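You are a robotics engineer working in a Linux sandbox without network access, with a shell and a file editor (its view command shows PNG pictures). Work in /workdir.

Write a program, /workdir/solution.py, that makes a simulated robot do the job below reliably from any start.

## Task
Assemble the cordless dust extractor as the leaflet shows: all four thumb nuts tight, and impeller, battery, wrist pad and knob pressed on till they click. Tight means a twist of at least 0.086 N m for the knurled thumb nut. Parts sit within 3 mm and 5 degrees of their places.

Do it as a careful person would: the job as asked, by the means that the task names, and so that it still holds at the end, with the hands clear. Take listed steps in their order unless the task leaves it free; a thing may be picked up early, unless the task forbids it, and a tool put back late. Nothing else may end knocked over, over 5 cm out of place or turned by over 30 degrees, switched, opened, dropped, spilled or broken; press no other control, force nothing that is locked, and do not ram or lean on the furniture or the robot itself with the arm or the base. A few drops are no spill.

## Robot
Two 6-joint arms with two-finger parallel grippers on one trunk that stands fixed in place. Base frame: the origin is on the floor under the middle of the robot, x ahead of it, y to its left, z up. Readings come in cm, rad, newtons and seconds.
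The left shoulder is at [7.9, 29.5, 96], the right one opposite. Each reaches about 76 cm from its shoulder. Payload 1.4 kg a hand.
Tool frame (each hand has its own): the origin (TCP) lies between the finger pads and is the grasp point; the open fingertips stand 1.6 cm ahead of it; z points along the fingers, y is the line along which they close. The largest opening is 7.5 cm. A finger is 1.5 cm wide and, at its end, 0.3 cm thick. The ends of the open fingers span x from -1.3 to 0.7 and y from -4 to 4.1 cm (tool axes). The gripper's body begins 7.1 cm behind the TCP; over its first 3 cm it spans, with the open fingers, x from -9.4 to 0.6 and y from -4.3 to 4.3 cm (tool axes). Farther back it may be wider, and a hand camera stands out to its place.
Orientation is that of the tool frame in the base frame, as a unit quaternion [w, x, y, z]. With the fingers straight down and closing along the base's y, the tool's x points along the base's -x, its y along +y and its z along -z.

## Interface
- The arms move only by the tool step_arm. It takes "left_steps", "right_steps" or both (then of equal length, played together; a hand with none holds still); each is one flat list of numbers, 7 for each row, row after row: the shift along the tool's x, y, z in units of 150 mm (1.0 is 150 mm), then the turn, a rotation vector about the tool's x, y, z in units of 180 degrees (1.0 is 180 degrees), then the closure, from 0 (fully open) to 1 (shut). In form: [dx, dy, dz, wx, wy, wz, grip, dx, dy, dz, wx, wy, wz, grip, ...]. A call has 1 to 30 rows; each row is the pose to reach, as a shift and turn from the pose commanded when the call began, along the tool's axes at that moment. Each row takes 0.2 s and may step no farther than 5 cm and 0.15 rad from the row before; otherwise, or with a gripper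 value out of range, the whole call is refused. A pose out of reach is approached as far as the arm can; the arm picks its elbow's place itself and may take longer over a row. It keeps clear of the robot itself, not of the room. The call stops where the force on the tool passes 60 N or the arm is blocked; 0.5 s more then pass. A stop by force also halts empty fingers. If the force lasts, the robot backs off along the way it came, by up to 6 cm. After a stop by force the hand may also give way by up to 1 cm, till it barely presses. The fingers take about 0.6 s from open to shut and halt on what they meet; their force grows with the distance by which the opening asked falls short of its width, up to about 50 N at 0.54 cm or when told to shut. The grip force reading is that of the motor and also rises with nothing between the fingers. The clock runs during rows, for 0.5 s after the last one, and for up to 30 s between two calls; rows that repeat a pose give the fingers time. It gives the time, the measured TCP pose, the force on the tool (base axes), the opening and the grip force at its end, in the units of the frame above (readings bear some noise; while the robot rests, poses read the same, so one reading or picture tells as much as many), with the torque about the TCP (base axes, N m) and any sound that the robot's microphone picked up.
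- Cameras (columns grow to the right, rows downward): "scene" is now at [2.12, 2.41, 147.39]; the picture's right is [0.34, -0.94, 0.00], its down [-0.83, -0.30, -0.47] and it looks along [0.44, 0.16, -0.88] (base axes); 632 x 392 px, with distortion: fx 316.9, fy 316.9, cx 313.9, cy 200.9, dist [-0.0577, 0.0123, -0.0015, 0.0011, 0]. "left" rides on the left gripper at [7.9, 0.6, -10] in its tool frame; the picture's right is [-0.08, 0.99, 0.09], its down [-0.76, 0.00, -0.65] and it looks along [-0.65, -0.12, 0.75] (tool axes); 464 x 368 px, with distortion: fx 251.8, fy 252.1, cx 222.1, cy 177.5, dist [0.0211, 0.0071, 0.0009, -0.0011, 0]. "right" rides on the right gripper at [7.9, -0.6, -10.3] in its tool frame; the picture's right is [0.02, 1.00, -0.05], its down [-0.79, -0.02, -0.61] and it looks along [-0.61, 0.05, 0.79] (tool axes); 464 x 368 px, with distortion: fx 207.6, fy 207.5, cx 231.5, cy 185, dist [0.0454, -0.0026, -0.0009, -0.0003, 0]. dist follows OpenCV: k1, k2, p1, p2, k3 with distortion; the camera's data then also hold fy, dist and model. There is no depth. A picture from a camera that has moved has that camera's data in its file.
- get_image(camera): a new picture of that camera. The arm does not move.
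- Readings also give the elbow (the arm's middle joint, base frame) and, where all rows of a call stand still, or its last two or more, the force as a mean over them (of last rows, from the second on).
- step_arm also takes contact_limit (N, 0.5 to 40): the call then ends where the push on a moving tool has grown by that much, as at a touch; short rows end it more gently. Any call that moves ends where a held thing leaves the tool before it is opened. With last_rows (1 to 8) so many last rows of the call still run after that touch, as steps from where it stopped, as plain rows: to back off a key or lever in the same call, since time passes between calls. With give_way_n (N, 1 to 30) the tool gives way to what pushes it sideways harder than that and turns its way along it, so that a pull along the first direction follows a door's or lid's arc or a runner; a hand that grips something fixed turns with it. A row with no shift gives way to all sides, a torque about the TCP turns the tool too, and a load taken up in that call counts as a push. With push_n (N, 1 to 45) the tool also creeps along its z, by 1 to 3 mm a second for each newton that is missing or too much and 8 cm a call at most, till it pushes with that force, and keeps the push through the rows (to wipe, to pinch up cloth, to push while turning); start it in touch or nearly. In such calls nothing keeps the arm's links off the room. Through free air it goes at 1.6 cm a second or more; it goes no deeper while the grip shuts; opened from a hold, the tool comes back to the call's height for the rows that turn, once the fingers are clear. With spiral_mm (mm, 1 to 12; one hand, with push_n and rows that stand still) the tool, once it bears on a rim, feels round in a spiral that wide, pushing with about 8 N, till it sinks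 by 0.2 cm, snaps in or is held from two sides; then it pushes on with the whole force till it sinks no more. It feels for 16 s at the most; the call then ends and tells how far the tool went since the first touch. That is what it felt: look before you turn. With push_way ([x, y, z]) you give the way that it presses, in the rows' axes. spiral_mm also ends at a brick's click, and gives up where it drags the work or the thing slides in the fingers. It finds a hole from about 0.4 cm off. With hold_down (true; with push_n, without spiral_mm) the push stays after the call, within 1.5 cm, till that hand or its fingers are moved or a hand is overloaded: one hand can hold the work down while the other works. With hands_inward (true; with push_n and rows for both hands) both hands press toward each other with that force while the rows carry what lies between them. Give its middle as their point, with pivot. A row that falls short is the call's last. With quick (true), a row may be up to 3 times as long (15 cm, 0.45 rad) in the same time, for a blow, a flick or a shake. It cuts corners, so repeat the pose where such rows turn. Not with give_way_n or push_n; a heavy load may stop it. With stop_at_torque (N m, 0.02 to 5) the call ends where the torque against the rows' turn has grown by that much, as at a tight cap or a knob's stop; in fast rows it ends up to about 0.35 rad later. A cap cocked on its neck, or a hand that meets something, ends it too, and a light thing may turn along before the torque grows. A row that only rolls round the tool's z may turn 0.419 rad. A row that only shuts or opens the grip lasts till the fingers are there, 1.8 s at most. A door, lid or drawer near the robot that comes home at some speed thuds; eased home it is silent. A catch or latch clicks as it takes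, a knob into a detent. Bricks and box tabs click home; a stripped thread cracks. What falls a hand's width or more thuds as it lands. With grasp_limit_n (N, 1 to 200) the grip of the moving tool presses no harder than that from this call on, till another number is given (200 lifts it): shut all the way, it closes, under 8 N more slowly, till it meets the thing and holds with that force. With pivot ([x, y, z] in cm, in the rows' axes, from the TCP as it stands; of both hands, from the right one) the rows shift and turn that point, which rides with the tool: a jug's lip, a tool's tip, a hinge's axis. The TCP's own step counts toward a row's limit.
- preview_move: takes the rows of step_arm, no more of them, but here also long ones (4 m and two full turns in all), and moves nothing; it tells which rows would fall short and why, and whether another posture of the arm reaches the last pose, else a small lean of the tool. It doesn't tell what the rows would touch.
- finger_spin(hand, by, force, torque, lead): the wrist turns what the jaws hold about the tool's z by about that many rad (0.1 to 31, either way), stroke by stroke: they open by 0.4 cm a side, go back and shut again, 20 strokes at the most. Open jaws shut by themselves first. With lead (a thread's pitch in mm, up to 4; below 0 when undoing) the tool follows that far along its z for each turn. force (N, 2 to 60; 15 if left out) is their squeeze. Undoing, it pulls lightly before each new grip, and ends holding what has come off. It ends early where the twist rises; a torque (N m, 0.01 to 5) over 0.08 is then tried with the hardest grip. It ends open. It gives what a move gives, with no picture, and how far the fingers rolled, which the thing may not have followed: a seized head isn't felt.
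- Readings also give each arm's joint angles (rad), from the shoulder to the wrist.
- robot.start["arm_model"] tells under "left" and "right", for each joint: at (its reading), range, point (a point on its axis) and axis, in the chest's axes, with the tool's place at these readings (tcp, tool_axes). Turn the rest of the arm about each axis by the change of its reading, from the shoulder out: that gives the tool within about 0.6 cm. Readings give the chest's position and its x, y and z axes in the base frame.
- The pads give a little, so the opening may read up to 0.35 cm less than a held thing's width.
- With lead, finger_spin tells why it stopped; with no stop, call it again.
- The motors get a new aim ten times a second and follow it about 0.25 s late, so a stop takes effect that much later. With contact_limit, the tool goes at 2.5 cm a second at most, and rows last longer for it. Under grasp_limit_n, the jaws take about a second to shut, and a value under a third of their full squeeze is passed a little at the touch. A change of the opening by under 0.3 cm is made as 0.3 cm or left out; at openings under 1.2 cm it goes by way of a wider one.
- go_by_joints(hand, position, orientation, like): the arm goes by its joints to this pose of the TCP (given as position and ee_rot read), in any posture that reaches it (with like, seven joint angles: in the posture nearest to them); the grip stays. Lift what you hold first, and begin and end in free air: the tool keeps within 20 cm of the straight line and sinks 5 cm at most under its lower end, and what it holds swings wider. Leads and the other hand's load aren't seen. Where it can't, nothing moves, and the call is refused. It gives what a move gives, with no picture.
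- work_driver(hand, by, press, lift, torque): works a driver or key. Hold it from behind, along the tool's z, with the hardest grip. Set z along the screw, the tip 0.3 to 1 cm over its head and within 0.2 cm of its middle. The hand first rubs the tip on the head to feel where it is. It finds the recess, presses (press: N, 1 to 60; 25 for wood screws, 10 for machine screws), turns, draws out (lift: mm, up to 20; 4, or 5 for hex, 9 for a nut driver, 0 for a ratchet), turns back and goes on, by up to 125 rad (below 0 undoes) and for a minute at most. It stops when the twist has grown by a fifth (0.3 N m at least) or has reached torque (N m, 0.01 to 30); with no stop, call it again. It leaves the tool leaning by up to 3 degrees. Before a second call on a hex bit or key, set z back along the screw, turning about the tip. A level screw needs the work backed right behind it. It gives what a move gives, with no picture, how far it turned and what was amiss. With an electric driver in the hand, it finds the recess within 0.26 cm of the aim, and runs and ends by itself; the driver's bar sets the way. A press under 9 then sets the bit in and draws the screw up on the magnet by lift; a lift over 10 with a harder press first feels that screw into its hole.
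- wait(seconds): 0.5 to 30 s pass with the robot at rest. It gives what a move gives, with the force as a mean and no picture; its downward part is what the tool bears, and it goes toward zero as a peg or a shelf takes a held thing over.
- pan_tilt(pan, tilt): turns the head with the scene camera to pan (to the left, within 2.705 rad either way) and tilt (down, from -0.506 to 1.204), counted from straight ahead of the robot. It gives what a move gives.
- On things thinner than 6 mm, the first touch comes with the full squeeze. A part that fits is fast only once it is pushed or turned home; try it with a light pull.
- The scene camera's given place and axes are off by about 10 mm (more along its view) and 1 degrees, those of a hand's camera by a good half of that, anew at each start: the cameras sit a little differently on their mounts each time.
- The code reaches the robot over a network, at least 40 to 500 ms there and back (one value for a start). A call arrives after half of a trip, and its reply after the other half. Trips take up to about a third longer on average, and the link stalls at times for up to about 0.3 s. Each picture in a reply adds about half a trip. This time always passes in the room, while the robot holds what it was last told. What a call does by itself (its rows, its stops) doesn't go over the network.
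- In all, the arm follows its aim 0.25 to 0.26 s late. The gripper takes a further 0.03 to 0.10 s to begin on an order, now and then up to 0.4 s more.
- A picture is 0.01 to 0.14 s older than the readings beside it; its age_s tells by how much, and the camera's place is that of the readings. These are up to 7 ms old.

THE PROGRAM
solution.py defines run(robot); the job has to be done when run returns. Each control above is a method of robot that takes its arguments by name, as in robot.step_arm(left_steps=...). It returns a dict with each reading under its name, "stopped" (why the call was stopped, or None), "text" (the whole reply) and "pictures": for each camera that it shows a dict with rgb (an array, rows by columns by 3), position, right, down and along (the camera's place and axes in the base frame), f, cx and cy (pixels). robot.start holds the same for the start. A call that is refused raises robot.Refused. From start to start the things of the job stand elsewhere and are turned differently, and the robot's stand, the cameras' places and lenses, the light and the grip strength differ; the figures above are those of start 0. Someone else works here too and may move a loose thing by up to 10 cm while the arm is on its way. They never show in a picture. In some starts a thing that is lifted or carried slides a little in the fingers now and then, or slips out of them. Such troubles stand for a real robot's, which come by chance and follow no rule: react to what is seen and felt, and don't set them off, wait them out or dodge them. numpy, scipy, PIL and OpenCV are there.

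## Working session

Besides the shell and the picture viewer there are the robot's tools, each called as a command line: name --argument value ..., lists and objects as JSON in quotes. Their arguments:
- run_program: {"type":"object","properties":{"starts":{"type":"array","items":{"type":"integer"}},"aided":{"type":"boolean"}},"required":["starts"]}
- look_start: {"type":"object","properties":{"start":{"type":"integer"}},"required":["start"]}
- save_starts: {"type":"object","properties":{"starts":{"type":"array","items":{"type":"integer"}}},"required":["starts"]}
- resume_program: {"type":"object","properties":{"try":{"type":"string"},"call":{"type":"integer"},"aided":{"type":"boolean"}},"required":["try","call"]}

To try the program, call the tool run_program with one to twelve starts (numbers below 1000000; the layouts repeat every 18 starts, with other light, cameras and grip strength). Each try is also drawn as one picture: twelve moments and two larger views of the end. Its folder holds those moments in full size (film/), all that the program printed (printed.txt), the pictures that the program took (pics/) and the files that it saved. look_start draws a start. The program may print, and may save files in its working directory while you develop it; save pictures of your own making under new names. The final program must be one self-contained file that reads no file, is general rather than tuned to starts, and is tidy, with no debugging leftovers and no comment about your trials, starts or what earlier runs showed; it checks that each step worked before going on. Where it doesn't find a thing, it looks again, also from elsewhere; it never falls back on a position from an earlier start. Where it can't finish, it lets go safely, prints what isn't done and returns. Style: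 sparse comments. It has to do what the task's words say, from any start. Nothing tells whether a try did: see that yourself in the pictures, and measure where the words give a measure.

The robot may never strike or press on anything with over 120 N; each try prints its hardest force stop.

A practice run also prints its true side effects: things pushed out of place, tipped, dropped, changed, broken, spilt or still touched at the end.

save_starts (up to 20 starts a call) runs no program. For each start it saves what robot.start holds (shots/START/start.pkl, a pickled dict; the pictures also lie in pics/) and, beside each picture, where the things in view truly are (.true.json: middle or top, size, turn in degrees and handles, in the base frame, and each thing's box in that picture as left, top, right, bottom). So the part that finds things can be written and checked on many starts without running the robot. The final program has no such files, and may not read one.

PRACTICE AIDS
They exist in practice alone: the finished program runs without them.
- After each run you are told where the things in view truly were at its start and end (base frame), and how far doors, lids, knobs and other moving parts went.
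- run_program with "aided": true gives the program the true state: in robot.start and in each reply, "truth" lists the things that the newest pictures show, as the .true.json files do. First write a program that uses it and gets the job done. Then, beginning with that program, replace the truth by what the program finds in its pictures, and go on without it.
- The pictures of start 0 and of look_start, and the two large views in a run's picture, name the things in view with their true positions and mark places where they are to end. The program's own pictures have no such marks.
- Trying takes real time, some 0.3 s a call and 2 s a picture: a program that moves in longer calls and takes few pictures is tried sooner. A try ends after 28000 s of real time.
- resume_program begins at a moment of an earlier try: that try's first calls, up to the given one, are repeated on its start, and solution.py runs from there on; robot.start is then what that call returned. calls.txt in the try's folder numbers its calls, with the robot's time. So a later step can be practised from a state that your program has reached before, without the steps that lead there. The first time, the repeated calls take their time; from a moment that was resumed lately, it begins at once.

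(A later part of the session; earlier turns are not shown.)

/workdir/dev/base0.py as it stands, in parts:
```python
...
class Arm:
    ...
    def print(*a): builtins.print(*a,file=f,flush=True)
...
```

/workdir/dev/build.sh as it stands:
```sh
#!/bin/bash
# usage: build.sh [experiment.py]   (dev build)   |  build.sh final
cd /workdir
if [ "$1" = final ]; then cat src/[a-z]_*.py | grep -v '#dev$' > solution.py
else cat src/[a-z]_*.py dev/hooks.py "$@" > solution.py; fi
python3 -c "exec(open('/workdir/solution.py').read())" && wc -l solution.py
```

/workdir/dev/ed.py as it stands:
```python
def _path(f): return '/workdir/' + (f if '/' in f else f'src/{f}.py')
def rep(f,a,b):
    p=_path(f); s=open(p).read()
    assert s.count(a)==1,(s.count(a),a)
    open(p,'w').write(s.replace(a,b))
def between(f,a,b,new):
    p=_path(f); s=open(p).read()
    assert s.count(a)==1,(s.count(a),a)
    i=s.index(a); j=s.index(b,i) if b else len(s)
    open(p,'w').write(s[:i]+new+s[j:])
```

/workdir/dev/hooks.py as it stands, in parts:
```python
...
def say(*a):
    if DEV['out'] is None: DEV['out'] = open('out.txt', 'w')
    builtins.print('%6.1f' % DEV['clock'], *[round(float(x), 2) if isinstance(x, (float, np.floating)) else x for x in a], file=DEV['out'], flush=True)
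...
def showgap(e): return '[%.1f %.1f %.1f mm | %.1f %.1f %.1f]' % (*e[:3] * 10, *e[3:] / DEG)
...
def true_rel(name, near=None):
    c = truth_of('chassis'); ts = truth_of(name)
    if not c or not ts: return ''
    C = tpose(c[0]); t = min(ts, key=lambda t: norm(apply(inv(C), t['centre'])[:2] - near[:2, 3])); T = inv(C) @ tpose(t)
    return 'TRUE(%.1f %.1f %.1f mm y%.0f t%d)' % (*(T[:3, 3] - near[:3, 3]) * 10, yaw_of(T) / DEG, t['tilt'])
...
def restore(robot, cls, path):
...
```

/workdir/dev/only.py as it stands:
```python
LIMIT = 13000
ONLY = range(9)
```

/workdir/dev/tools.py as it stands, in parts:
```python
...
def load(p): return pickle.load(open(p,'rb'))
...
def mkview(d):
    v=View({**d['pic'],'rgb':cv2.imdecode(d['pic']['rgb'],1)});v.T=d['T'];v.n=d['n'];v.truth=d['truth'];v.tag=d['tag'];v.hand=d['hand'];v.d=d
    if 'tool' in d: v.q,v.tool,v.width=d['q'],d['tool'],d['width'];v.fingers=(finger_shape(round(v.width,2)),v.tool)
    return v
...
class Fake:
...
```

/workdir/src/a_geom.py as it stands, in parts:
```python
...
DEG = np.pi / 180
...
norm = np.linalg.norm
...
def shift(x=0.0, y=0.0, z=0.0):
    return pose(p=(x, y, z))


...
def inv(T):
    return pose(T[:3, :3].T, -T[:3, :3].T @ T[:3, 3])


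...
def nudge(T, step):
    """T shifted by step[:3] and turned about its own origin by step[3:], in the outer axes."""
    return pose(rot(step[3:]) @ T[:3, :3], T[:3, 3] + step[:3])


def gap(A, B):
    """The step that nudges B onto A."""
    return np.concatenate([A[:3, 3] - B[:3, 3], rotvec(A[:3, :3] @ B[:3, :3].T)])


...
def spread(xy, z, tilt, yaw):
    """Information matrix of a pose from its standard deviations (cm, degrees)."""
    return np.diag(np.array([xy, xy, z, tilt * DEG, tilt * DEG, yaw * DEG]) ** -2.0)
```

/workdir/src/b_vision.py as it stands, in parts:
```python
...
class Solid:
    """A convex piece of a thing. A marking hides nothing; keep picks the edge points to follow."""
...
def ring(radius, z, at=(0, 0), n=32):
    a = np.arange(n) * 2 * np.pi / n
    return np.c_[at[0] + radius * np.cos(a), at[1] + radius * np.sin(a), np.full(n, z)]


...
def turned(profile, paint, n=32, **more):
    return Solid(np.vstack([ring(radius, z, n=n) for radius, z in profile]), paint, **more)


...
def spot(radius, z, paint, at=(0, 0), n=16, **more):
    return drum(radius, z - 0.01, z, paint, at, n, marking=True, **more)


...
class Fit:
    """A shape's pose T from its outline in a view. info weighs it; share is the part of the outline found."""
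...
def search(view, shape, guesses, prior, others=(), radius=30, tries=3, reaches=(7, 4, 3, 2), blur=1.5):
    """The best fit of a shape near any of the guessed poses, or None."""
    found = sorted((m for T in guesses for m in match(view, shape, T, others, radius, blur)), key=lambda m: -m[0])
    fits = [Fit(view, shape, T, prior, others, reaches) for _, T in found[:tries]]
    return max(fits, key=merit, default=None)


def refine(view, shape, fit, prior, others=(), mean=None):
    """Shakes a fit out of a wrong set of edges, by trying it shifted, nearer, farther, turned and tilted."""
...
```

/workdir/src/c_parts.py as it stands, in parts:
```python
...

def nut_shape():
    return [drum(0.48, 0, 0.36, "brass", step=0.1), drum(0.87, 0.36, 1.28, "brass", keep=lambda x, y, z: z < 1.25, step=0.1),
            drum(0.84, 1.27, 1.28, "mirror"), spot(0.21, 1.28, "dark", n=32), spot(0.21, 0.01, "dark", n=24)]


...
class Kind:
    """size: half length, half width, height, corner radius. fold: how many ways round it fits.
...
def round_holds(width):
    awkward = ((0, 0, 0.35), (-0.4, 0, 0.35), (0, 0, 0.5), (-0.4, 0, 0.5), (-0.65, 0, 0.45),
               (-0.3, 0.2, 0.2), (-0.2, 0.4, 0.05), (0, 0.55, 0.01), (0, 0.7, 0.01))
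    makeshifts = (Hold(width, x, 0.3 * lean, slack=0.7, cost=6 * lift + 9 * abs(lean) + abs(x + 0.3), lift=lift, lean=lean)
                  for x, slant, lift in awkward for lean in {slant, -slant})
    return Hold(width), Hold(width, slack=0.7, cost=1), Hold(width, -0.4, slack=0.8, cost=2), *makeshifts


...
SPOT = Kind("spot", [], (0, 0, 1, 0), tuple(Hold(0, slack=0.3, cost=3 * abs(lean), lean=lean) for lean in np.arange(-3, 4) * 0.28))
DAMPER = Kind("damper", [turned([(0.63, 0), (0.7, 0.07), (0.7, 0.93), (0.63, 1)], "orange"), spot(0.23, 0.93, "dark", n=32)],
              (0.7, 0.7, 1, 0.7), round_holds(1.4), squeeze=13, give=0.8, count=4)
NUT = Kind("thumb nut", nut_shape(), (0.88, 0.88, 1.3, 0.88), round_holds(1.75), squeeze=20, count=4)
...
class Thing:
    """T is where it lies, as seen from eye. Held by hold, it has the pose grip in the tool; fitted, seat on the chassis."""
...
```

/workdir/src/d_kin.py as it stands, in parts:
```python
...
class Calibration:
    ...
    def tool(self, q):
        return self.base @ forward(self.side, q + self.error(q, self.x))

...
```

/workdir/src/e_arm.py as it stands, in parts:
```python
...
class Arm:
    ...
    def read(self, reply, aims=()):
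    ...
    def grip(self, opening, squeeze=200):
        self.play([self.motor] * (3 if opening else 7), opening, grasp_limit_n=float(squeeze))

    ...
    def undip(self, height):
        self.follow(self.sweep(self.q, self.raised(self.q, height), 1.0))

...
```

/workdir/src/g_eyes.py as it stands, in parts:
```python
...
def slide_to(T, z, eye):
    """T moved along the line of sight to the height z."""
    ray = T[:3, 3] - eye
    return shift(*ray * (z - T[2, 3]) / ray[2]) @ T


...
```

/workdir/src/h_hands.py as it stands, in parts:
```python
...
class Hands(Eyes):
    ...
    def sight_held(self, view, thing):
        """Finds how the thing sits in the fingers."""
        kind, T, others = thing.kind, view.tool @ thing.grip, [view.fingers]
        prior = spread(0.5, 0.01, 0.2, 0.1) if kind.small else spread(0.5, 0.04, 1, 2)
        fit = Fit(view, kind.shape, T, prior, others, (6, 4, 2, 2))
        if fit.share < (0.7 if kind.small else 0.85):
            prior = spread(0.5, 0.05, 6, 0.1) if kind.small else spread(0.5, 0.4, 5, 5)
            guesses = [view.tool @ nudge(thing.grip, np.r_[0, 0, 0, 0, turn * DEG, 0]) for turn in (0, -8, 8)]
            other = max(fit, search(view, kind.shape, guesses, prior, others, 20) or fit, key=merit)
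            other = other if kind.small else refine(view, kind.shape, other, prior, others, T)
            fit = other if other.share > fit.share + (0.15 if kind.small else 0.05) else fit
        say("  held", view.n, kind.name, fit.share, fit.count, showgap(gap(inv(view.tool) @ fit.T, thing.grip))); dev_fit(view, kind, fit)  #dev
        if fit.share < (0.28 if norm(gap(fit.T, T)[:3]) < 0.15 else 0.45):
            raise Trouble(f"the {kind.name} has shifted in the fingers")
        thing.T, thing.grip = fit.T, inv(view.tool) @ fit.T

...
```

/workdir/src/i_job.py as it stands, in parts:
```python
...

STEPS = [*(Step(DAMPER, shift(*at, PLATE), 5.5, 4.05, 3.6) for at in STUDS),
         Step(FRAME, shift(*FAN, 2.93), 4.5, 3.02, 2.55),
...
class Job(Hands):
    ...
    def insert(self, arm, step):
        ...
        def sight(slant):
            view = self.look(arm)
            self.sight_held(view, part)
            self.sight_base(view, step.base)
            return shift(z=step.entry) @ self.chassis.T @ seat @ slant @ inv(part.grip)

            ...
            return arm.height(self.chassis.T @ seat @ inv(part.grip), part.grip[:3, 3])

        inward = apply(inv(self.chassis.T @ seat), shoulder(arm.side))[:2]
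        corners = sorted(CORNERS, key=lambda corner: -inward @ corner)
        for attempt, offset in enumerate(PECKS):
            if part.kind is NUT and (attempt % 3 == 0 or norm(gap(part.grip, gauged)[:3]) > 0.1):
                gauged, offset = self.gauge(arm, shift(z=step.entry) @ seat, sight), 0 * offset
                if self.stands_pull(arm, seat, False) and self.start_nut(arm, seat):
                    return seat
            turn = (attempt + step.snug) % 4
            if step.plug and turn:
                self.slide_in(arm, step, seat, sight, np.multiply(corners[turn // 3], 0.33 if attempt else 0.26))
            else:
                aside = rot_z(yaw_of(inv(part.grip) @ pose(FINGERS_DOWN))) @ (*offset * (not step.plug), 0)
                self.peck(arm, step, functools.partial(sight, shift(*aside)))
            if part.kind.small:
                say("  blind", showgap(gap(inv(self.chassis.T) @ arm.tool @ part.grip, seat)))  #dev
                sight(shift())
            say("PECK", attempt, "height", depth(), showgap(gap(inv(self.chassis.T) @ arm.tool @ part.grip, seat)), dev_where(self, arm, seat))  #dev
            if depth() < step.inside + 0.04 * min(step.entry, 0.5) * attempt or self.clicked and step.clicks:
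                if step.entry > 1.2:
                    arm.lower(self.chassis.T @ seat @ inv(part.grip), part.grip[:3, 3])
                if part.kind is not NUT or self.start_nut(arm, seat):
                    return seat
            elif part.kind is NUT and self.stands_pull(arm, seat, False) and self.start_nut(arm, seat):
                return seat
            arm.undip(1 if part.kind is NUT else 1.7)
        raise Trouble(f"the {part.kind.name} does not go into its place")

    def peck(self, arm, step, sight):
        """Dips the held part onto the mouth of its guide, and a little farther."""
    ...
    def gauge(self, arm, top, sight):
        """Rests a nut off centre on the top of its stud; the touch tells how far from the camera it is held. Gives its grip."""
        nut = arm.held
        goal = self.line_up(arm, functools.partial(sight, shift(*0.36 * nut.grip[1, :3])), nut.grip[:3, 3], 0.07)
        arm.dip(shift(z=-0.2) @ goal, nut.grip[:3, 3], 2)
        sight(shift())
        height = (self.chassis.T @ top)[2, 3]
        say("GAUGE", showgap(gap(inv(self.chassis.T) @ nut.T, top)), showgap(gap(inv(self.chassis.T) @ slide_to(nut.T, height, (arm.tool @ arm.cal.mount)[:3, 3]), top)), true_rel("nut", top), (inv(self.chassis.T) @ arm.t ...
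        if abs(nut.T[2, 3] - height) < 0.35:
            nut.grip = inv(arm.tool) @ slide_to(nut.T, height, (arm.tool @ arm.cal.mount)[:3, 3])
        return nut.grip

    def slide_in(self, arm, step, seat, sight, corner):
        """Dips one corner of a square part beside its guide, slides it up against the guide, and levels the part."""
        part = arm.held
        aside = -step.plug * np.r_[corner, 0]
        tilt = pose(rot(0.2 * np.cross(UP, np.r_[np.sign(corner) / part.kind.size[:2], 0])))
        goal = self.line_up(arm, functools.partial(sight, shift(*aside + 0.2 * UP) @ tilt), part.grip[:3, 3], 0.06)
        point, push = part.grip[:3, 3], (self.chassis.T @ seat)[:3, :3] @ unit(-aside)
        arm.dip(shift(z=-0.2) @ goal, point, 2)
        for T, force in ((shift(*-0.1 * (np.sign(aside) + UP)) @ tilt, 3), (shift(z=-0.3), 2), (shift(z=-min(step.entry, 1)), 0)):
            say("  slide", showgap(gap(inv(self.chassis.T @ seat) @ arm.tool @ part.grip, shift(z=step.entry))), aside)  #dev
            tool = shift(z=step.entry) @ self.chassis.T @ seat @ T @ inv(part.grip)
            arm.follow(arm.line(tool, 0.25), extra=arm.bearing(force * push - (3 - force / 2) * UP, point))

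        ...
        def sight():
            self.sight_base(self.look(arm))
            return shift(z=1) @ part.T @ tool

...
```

```bash
cd /workdir; cat > /tmp/e2.py <<'E'
exec(open('/workdir/dev/ed.py').read())
rep('c_parts',"def nut_shape():",'''def damper_shape(width=1.4, across=(0, 1, 0)):
    """A damper, squashed to width along the direction across."""
    squash = np.eye(3) - (1 - width / 1.4) * np.outer(across, across)
    wall = np.vstack([ring(radius, z) for radius, z in ((0.63, 0), (0.7, 0.07), (0.7, 0.93), (0.63, 1))])
    return [Solid(wall @ squash, "orange"), Solid(np.vstack([ring(0.23, 0.92), ring(0.23, 0.93)]) @ squash, "dark", marking=True)]


def nut_shape():''')
rep('c_parts','''DAMPER = Kind("damper", [turned([(0.63, 0), (0.7, 0.07), (0.7, 0.93), (0.63, 1)], "orange"), spot(0.23, 0.93, "dark", n=32)],
              (0.7, 0.7, 1, 0.7), round_holds(1.4), squeeze=13, give=0.8, count=4)''','''DAMPER = Kind("damper", damper_shape(), (0.7, 0.7, 1, 0.7), round_holds(1.4), squeeze=13, give=0.8, count=4)''')
between('h_hands',"        kind, T, others = thing.kind, view.tool @ thing.grip, [view.fingers]",'        say("  held"','''        kind, T, others = thing.kind, view.tool @ thing.grip, [view.fingers]
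        shape = damper_shape(np.clip(view.width, 0.6, 1.4), thing.grip[1, :3]) if kind is DAMPER else kind.shape
        prior = spread(0.5, 0.01, 0.2, 0.1) if kind.small else spread(0.5, 0.04, 1, 2)
        fit = Fit(view, shape, T, prior, others, (6, 4, 2, 2))
        if fit.share < (0.7 if kind.small else 0.85):
            prior = spread(0.5, 0.05, 6, 0.1) if kind.small else spread(0.5, 0.4, 5, 5)
            guesses = [view.tool @ nudge(thing.grip, np.r_[0, 0, 0, 0, turn * DEG, 0]) for turn in (0, -8, 8)]
            other = max(fit, search(view, shape, guesses, prior, others, 20) or fit, key=merit)
            other = other if kind.small else refine(view, shape, other, prior, others, T)
            fit = other if other.share > fit.share + (0.15 if kind.small else 0.05) else fit
''')
between('i_job',"        sight(shift())\n        height = (self.chassis.T @ top)[2, 3]","    def slide_in(",'''        sight(shift())
        self.note_touch(arm, top)
        return nut.grip

    def note_touch(self, arm, top):
        """Mends how far from the camera a part is held, given that it rests at the height of top."""
        part, height = arm.held, (self.chassis.T @ top)[2, 3]
        step = gap(slide_to(part.T, height, (arm.tool @ arm.cal.mount)[:3, 3]), part.T)[:3]
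        say("GAUGE", showgap(gap(inv(self.chassis.T) @ part.T, top)), step @ self.chassis.T[:3, :3] * 10, true_rel(part.kind.name, top))  #dev
        if abs(step[2]) < 0.35:
            part.grip = inv(arm.tool) @ shift(*step / max(1, norm(step) / (0.9 if part.kind is NUT else 0.3))) @ part.T

''')
rep('i_job','''"""Rests a nut off centre on the top of its stud; the touch tells how far from the camera it is held. Gives its grip."""''','''"""Rests a nut off centre on the top of its stud; gives its grip as mended by that touch."""''')
rep('i_job',"""                return seat
            arm.undip(1 if""","""                return seat
            elif part.kind is DAMPER:
                self.note_touch(arm, shift(z=step.entry) @ seat)
            arm.undip(1 if""")
rep('i_job',"5.5, 4.05, 3.6)","5.5, 4.08, 3.6)")
E
python3 /tmp/e2.py; echo 'LIMIT = 13000' > dev/only.py; dev/build.sh dev/full.py dev/only.py; cat dev/dryall; (time dev/dryall 0 6) 2>&1 | tail -12
```

```text
2527 solution.py
#!/bin/bash
cd /workdir; export OMP_NUM_THREADS=1 OPENBLAS_NUM_THREADS=1; echo ${@:-$(seq 0 16)} | tr ' ' '\n' | xargs -P2 -n1 python3 dev/dry.py 2>&1 | sort -n | tail -18
0 (46 7 y-92) 36s drag(46 y-92) L15|L20|R20|L30|L25|L20|R30 tL10:2.4|R30 tL20:2.2|L35 tL14:2.4|standup(9) R40* >down L20 tL14:2.4|L20|R33|R25|L11|R30 e0.78|R30
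6 (41 6 y80) 48s L15|L15|L15|L10|L20|L15|L20 tL14:2.4|L10 tL10:2.4|drag(41 y80) R15 tR10:2.4|R25 tL10:2.4|L20|s9 R25|standup(30) R15* >down standup(8) R40* >down L30|L18|R25|R25

real	0m48.311s
user	1m23.705s
sys	0m0.216s
```

```bash
cd /workdir; cat src/g_eyes.py
```

```text
# ---------------------------------------------------------------- finding things

TABLE_HEIGHT = 74.5
SHARP_RANGE = 36
TIPPED = lattice((43 * DEG, 90 * DEG, 2), (0, 345 * DEG, 24))
WARM = 1, 0, -1
SPECKS = ((WARM, (DAMPER, NUT)), ((0.25, 0.25, 0), (NUT,)), ((-0.17, -0.17, -0.17), (KNOB,)))


def flat(T):
    return pose(rot_z(yaw_of(T)), T[:3, 3])


def slide_to(T, z, eye):
    """T moved along the line of sight to the height z."""
    ray = T[:3, 3] - eye
    return shift(*ray * (z - T[2, 3]) / ray[2]) @ T


def find_board(view):
    """The best fit of the board to the bluish patches of a picture."""
    grid = lattice((5, 105, 201), (-75, 75, 301), (TABLE_HEIGHT, TABLE_HEIGHT, 1)).reshape(201, 301, 3)
    colour = cv2.blur(view.sample(view.project(grid)), (3, 3))
    blue = (colour[..., 2] - colour[..., 0]) / (colour.sum(2) + 60)
    guesses = []
    for share in (88, 90, 92):
        mask = cv2.morphologyEx(np.uint8(blue > np.percentile(blue, share)), cv2.MORPH_OPEN, np.ones((3, 3)))
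        _, labels, stats, _ = cv2.connectedComponentsWithStats(mask)
        middle, (a, b), angle = cv2.minAreaRect(np.float32(grid[labels == 1 + stats[1:, 4].argmax()][:, :2]))
        yaw = wrap((angle + 90 * (a > b)) * DEG, np.pi)
        guesses += [pose(rot_z(yaw + k * 1.5 * DEG), (*middle, TABLE_HEIGHT + z)) for k in range(-2, 3) for z in (-2, 0, 2)]
    return search(view, BOARD.shape, guesses, spread(2, 1, 0.5, 3), radius=40, tries=5)


def tipped(kind, tilt, yaw):
    """The pose of a small part that rests at the origin with its top tipped toward yaw."""
    radius, half = kind.size[0], kind.size[2] / 2
    height = max(half * abs(np.cos(tilt)) + 0.55 * radius * np.sin(tilt), radius * np.sin(tilt))
    return shift(z=height) @ spin(yaw) @ pose(rot([0, tilt, 0])) @ shift(z=-half)


def foot_of(kind, T):
    """The point on the ground under a small part."""
    middle = [0, 0, kind.size[2] / 2]
    return apply(T, middle) - apply(tipped(kind, tilt_of(T), 0), middle)


def resting(kind, T, eye, board, margin):
    """The poses in which a large part seen at T can rest: on the board, on the table, or across the board's edge."""
    table, step, poses = board[2, 3], BOARD.size[2], []
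    for z in (step, 0, step / 2):
        here = slide_to(flat(T), table + z, eye)
        local = apply(inv(board), here[:3, 3])[:2]
        beyond = abs(local) - BOARD.size[:2]
        side = beyond.argmax()
        out, beyond = board[:3, side] * np.sign(local[side]), beyond[side]
        half = abs(out @ here[:3, :2]) @ np.subtract(kind.size[:2], kind.size[3]) + kind.size[3]
        if z == step and beyond < margin or z == 0 and beyond > half - margin:
            poses.append(here)
        elif z == step / 2 and -margin < beyond < half + margin:
            tilt = step / (beyond + half)
            poses.append(nudge(slide_to(here, table + half * tilt, eye), np.r_[0, 0, 0, tilt * np.cross(UP, out)]))
    return poses


def perches(point, eye, boxes, margin):
    """Where the line of sight through a point meets the top of a box with room for a small part, the likeliest first."""
    frames, sizes = boxes
    broad = np.flatnonzero(sizes[:, :2].min(1) > 1.5)
    up, ray = frames[broad, 2], point - eye
    points = eye + np.outer((sizes[broad, 2] - up[:, :3] @ eye - up[:, 3]) / (up[:, :3] @ ray), ray)
    doubt = np.maximum(box_distances(boxes, points)[broad].diagonal(), 0.5 - box_distances(boxes, points + 0.6 * UP).min(0))
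    return sorted(points[doubt < doubt.min() + margin], key=lambda p: -p[2]) if doubt.min() < 0.29 else []


def perched(kind, T, eye, boxes, margin):
    """The poses in which a small part seen at T can rest."""
    foot = foot_of(kind, T)
    return [shift(*point - foot) @ T for point in perches(foot, eye, boxes, margin)]


def specks(view, board, mix):
    """Points where something of a small part's size stands out in a mix of R, G and B."""
    grid = apply(board, lattice((-25, 17, 169), (-55, 55, 441), (1.2, 1.2, 1))).reshape(169, 441, 3)
    pixels = view.project(grid)
    level = cv2.GaussianBlur(np.log(np.maximum(view.sample(pixels), 0) + 15) @ np.float32(mix), (0, 0), 0.8)
    for operation, size in ((cv2.MORPH_CLOSE, 7 if sum(mix) < 0 else 5), (cv2.MORPH_TOPHAT, 15), (cv2.MORPH_OPEN, 5 if sum(mix) else 3)):
        level = cv2.morphologyEx(level, operation, cv2.getStructuringElement(cv2.MORPH_ELLIPSE, (size, size)))
    level = cv2.GaussianBlur(level, (0, 0), 1.5)
    peaks = (level == cv2.dilate(level, np.ones((7, 7)))) & (level > 0.15) & view.inside(pixels, 10)
    return list(zip(level[peaks], grid[peaks]))


class Eyes(Room):
    def in_the_way(self, view, near, *skip):
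        return [view.fingers, self.shelf.body] + [t.body for t in self.things if t not in skip and norm(t.T[:3, 3] - near) < 20]

    def loose(self, kind):
        return [thing for thing in self.things if thing.kind is kind and thing.seat is None]

    def missing(self, kind):
        return sum(thing.kind is kind for thing in self.things) < kind.count

    def vacant(self, point, anywhere=False):
        """Whether a part that is not yet known could lie at this point; with anywhere, also on top of a large one."""
        x, y, _ = apply(inv(self.board.T), point)
        taken = [(pose(rot_z(yaw_of(t.T)), t.middle - 15 * UP), (*t.kind.size[:2], 30, t.kind.size[3]))
                 for t in self.things if t.kind.small or not anywhere]
        return -24 < x < 16.5 and abs(y) < 55 and not (taken and box_distances(packed(taken), point[None]).min() < 0.5)

    def find_large(self, view, kind, places):
        """The best fit of a large part within some 7 cm of any of the places, or None."""
        period = 2 * np.pi / (7 if kind is IMPELLER else kind.fold)
        eye, found, fits, tried = view.T[:3, 3], [], [], []
        for place, yaw in itertools.product(places, np.linspace(0, period, round(period / 0.2), endpoint=False)):
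            if view.inside(view.project(place), -30):
                scale = view.focal[0] / norm(place - eye)
                found += match(view, kind.shape, pose(rot_z(yaw), place), [view.fingers], 7.5 * scale, 1.2 if scale < 6 else 2, 2)
        for _, T in sorted(found, key=lambda m: -m[0]):
            at = slide_to(T, self.level, eye)[:3, 3]
            if len(tried) < 10 and sum(norm(at - p) < 3 for p in tried) < 3 and self.vacant(at) and view.inside(view.project(at)):
                tried.append(at)
                fits += [Fit(view, kind.shape, rest, spread(1, 0.1, 0.5, 6), self.in_the_way(view, at), (5, 3, 2, 2))
                         for rest in resting(kind, T, eye, self.board.T, 0.8)]
        fit = max(fits, key=merit, default=None)
        say("  large", view.n, kind.name, fit and (round(fit.share, 2), int(fit.count), show(fit.T))); dev_fit(view, kind, fit)  #dev
        return fit if fit and fit.share > 0.6 and fit.count > 30 else None

    def shows(self, view, point):
        eye = view.T[:3, 3]
        reach = first_hit(eye, unit(point + ring(0.6, 0, n=4) - eye), self.in_the_way(view, point))[0]
        return view.inside(view.project(point), 12) and reach.min() > norm(point - eye) - 1.5

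    def leads(self, view, kinds, anywhere=False):
        """Points of a view that may be unknown small parts, the plainest first, each with the kinds it may be."""
        boxes = packed(self.boxes())
        found = [(strength, point, [kind for kind in kinds if kind in suits])
                 for mix, suits in SPECKS if set(kinds) & set(suits) for strength, point in specks(view, self.board.T, mix)]
        for _, point, may_be in sorted(found, key=lambda lead: -lead[0]):
            for foot in perches(point - 0.6 * UP, view.T[:3, 3] - 0.6 * UP, boxes, 0.1)[:1] or [point - 0.6 * UP]:
                if self.vacant(foot, anywhere) and self.shows(view, foot + 0.6 * UP):
                    yield foot + 0.6 * UP, may_be

    @staticmethod
    def vote(kind, point, views, attitude, boxes):
        """How well a small part in an attitude (tilt, yaw) explains the views near a point: score, outline share, thing."""
        T, scores, fits = shift(*point - 0.6 * UP) @ tipped(kind, *attitude), [], []
        for view in views:
            radius = 1.2 * view.focal[0] / ((point - view.T[:3, 3]) @ view.T[:3, 2])
            for score, at in match(view, kind.shape, T, [view.fingers], radius, 1.0, 1):
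                for rest in perched(kind, at, view.T[:3, 3], boxes, 0.1)[:1]:
                    scores.append(score)
                    fits.append(Fit(view, kind.shape, rest, spread(1, 0.03, 0.3, 3), [view.fingers], (2, 2)))
        if 2 * len(fits) < max(len(views), 1):
            return 0, 0, None
        share, best = np.mean([fit.share for fit in fits]), max(fits, key=merit)
        T = min(perched(kind, best.T, best.eye, boxes, 0.2), default=best.T,
                key=lambda at: sum(off_line(at[:3, 3], fit.eye, fit.T[:3, 3]) for fit in fits if fit is not best))
        return np.mean(scores) * share ** 2 * (0.87 if attitude[0] else 1), share, Thing(kind, T, best.eye)

    def identify(self, kinds, point, views):
        """The best vote for a small part at a point, by the nearest views."""
        boxes = packed(self.boxes())
        near = sorted((v for v in views if self.shows(v, point) and norm(point - v.T[:3, 3]) < SHARP_RANGE),
                      key=lambda v: norm(point - v.T[:3, 3]))[:3]
        votes = [self.vote(kind, point, near, (tilt, 0), boxes) for kind in kinds for tilt in (0, np.pi)[:1 + (kind is not DAMPER)]]
        if 0.3 < max(vote[1] for vote in votes) < 0.88:
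            votes += [self.vote(kind, point, near, at, boxes) for kind in kinds for at in TIPPED[24 * (kind is not NUT):]]
        score, share, thing = max(votes, key=lambda vote: vote[0])
        if share > 0.6 and thing.kind is NUT and thing.lying:  # on wood it has a faint outline, but a warmer colour
            warmth = [max((strength for strength, at in specks(view, self.board.T, WARM)
                           if off_line(at, view.T[:3, 3], thing.middle) < 0.9), default=0) for view in near]
            score += 0.3 * min(np.mean(warmth), 0.5) - 0.04
        return score, share, thing

    def find_small(self, views, kinds, anywhere=False):
        """Adds the small parts of these kinds that the views show and that are not yet known."""
        votes, tried = [], []
        for view in views[::-1]:
            for point, may_be in self.leads(view, kinds, anywhere):
                may_be = [kind for kind in may_be if not any(kind is was and norm(point - at) < 1.2 for at, was in tried)]
                if may_be and norm(point - view.T[:3, 3]) < SHARP_RANGE:
                    tried += [(point, kind) for kind in may_be]
                    votes.append(self.identify(may_be, point, views))
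        for score, share, thing in sorted((vote for vote in votes if vote[1] > 0.65), key=lambda vote: -vote[0]):
            say("  small", thing.kind.name, score, share, show(thing.T), self.vacant(thing.middle, anywhere)); DEV.setdefault("cand", []).append((score, share, thing.T, thing.kind, self.vacant(thing.middle, anywhere)))  #dev
            likely = self.vacant(thing.middle) and tilt_of(thing.T) < 0.3
            if score > (0.4 if not self.missing(thing.kind) else 0.17 if likely else 0.23) and self.vacant(thing.middle, anywhere):
                self.things.append(thing)

    def find(self, views, kind, anywhere=False):
        if kind.small:
            self.find_small(views, [kind], anywhere)
            return
        places = apply(self.board.T, lattice((-15, 11, 3), (-40, 40, 7), (BOARD.size[2], BOARD.size[2], 1)))
        fit = max(filter(None, (self.find_large(view, kind, places) for view in views)), key=merit, default=None)
        if fit:
            self.things.append(Thing(kind, fit.T, fit.eye))

    def seek(self, kind, last_seen=None):
        """Looks about for a missing part: where it was last seen, from the head, and all over the table."""
        def pictures():
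            if last_seen is not None and kind.small:
                yield self.glance(last_seen)
            view = self.overview()
            yield [view]
            points = [point for point, _ in itertools.islice(self.leads(view, [kind]), 5)]
            yield from map(self.glance, points if kind.small or last_seen is None else [last_seen])
            if not self.loose(kind):
                points = apply(self.board.T, lattice((-16, 10, 3), (-40, 40, 5), (1.5, 1.5, 1)))
                yield from map(self.glance, sorted(points, key=lambda p: -p[1] if last_seen is None else norm(p - last_seen)))

        say("SEEK", kind.name, last_seen); DEV["tag"] = "seek " + kind.name  #dev
        for views in pictures():
            self.find(views, kind, last_seen is not None)
            if not self.missing(kind):
                return

    def take_bearings(self, pan):
        """Turns the head to the table, and sets its camera upright by the board."""
        self.robot.pan_tilt(pan=pan, tilt=1.1)
        reply = self.robot.get_image(camera="scene")
        view = View(reply["pictures"]["scene"])
        fit = find_board(view)
        if not fit or fit.share < 0.45:
            raise Trouble("the board is not in sight")
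        upright = nudge(view.T, np.r_[0, 0, 0, np.cross(fit.T[:3, 2], UP)]) @ inv(view.T)
        self.board = Thing(BOARD, flat(upright @ fit.T))
        self.head = view.T = self.board.T @ inv(fit.T) @ view.T
        dev_view(None, view, reply)  #dev
        return view

    def sight_shelf(self, view):
        """Places the robot's own shelf by where its arms stand, and by its edge where that shows against the table."""
        self.shelf.T = shift(*np.mean([arm.cal.x[:3] for arm in self.arms], 0) + SHELF_HEIGHT * UP)
        edge = patch(*SHELF.size[:3], "dark", keep=lambda x, y, z: (x > 0) & (abs(y) < 22), step=0.5)
        fit = Fit(view, [edge], self.shelf.T, spread(1, 0.001, 0.001, 1), (), (6, 4, 2))
        say("  shelf", fit.share, showgap(gap(fit.T, self.shelf.T)))  #dev
        if fit.share > 0.8 and abs(yaw_of(fit.T)) < 2.5 * DEG and abs(gap(fit.T, self.shelf.T)[0]) < 1.6:
            self.shelf.T = fit.T

    def overview(self):
        """A picture from the head; notes it if the board has slid."""
        self.park()
        reply = self.robot.get_image(camera="scene")
        view = View(reply["pictures"]["scene"])
        view.T = self.head
        guesses = [self.board.T @ spin(turn * DEG) for turn in (0, -2, 2, -4, 4)]
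        fit = search(view, BOARD.shape, guesses, spread(1, 0.001, 0.001, 2), [self.shelf.body], 25)
        say("  board", fit.share, showgap(gap(fit.T, self.board.T)))  #dev
        if fit and fit.share > 0.45 and norm(gap(fit.T, self.board.T) * [1, 1, 0, 0, 0, 30]) > 0.3:
            self.board.T = slide_to(flat(fit.T), self.board.T[2, 3], fit.eye)
        dev_view(None, view, reply)  #dev
        return view

    def look(self, arm):
        view = arm.look()
        if arm.held:
            arm.held.T = view.tool @ arm.held.grip
        return view

    def peer(self, arm, point, distance, slants, opening=None):
        """A picture of a point from the first slant (yaw, pitch, lean in degrees) that can be had, or None."""
        boxes = self.obstacles(arm)
        for yaw, pitch, lean in np.array(slants) * DEG:
            T = pose(rot_z(heading(arm.side, point) + yaw) @ rot([0, -pitch, 0]) @ rot([lean, 0, 0]) @ FINGERS_DOWN)
            T = shift(*point - apply(T @ arm.cal.mount, [0, -0.15 * distance, distance])) @ T
            T = shift(z=max(0, self.level + 12 - T[2, 3])) @ T
            q, sight = arm.cal.joints(T, 0.06), np.linspace(point, (T @ arm.cal.mount)[:3, 3], 10)[3:]
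            if q is not None and self.clearance(arm, q, 7.5, boxes) > 2 and box_distances(boxes, sight).min() > 0.5:
                with contextlib.suppress(Trouble):
                    self.travel(arm, T, opening)
                    return self.look(arm)
        return None

    def glance(self, point):
        """Pictures of a point from two sides, by the handier arm."""
        tilts = sorted(itertools.product((10, -10, 30, -30, 50, 70), (0, 20, -20, 40, -40)), key=norm)
        for arm in sorted(self.arms, key=lambda arm: norm(point - shoulder(arm.side)) - 15 * (arm is self.active)):
            looks = (self.peer(arm, point, 22, [(yaw, *tilt) for tilt in tilts], 1.6) for yaw in (-45, 45, 0))
            views = list(itertools.islice(filter(None, looks), 2))
            if views:
                return views
        return []

    def learn_chassis(self, arm, view):
        known, rough = self.chassis.T, len(arm.cal.sightings) < 3
        guesses = [known @ shift(z=z) @ spin(a * DEG) for z, a in lattice((-3, 3, 5), (-5, 5, 3))] if rough else [known]
        arm.place(view)
        fit = search(view, CHASSIS.shape, guesses, spread(2, 2, 4, 5), [view.fingers], 65 if rough else 25, 5, (9, 6, 4, 3, 2))
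        say("cal", view.n, fit and (round(float(fit.share), 2), int(fit.count), showgap(gap(fit.T, known)))); dev_fit(view, CHASSIS, fit)  #dev
        if not fit or fit.share < 0.7:
            return False
        arm.cal.add(view.q, view, fit, known)
        arm.cal.solve()
        return True

    def calibrate(self, arm):
        """Looks at the chassis from several sides to learn how the arm and its camera truly stand."""
        views, missed = [], []
        DEV["tag"] = "cal"  #dev
        for yaw, pitch, lean, opening in ((0, 0, 0, 7.5), (-35, 10, 0, 3), (-80, 15, 20, 2), (0, 25, 0, 1.6),
                                          (80, 15, -20, 2.5), (35, 10, 0, 3.5), (0, -15, 0, 5)):
            slants = [(yaw, pitch, lean), (yaw * 0.8, pitch + 10, lean * 1.3), (yaw * 0.7, pitch + 20, lean * 1.3), (yaw, pitch - 15, 0)]
            view = self.peer(arm, apply(self.chassis.T, [0, 0, DECK]), 25, slants, opening)
            if view:
                views.append(view)
                arm.learn_fingers(view)
                arm.cal.solve()
                if not self.learn_chassis(arm, view):
                    missed.append(view)
        for view in missed:
            self.learn_chassis(arm, view)
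        say(arm.cal.x[:3], arm.cal.x[3:18] * 1e3, arm.cal.x[18:21], arm.cal.x[21:] * 1e3)  #dev
        if len(arm.cal.sightings) < 3:
            raise Trouble(f"the {arm.hand} hand cannot see the chassis")
        return [arm.place(view) for view in views]
```

```bash
cd /workdir; cat > /tmp/t3.py <<'E'
exec(open('/workdir/dev/tools.py').read())
D=load('/tmp/hd.pk')
job=restore(Fake(),Job,'036_start128/cp_s02')
for run,d,F in D[-22:-16]:
    v=mkview(d); th=Thing(DAMPER,F[0]['T'],grip=inv(v.tool)@F[0]['T']); job.sight_held(v,th)
arm=job.arms[0]; arm.held=th; job.note_touch(arm,inv(job.chassis.T)@shift(z=.2)@th.T); print(showgap(gap(arm.tool@th.grip,th.T)))
E
python3 /tmp/t3.py
```

```text
  held 101 damper 0.74 46 [0.2 0.8 0.1 mm | -0.0 0.0 0.0]
  held 114 damper 0.74 46 [0.3 0.9 0.1 mm | -0.0 0.0 0.0]
  held 123 damper 0.8 49 [0.0 1.1 0.2 mm | -0.0 0.0 0.0]
  held 24 damper 0.72 18 [0.4 -1.0 -0.1 mm | -0.0 0.0 0.0]
  held 33 damper 0.55 30 [0.1 0.1 -0.0 mm | -0.0 -0.0 0.0]
  held 41 damper 1.0 24 [0.2 -0.7 -0.1 mm | -0.0 -0.0 0.0]
GAUGE [0.0 -0.0 -2.0 mm | 0.0 0.0 0.0] [-3.11  1.99  2.  ] 
[-0.2 2.6 1.4 mm | 0.0 0.0 -0.0]
```

```bash
cd /workdir; cp -r src snaps/src_038; dev/build.sh dev/full.py dev/only.py
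```

```text
2527 solution.py
```

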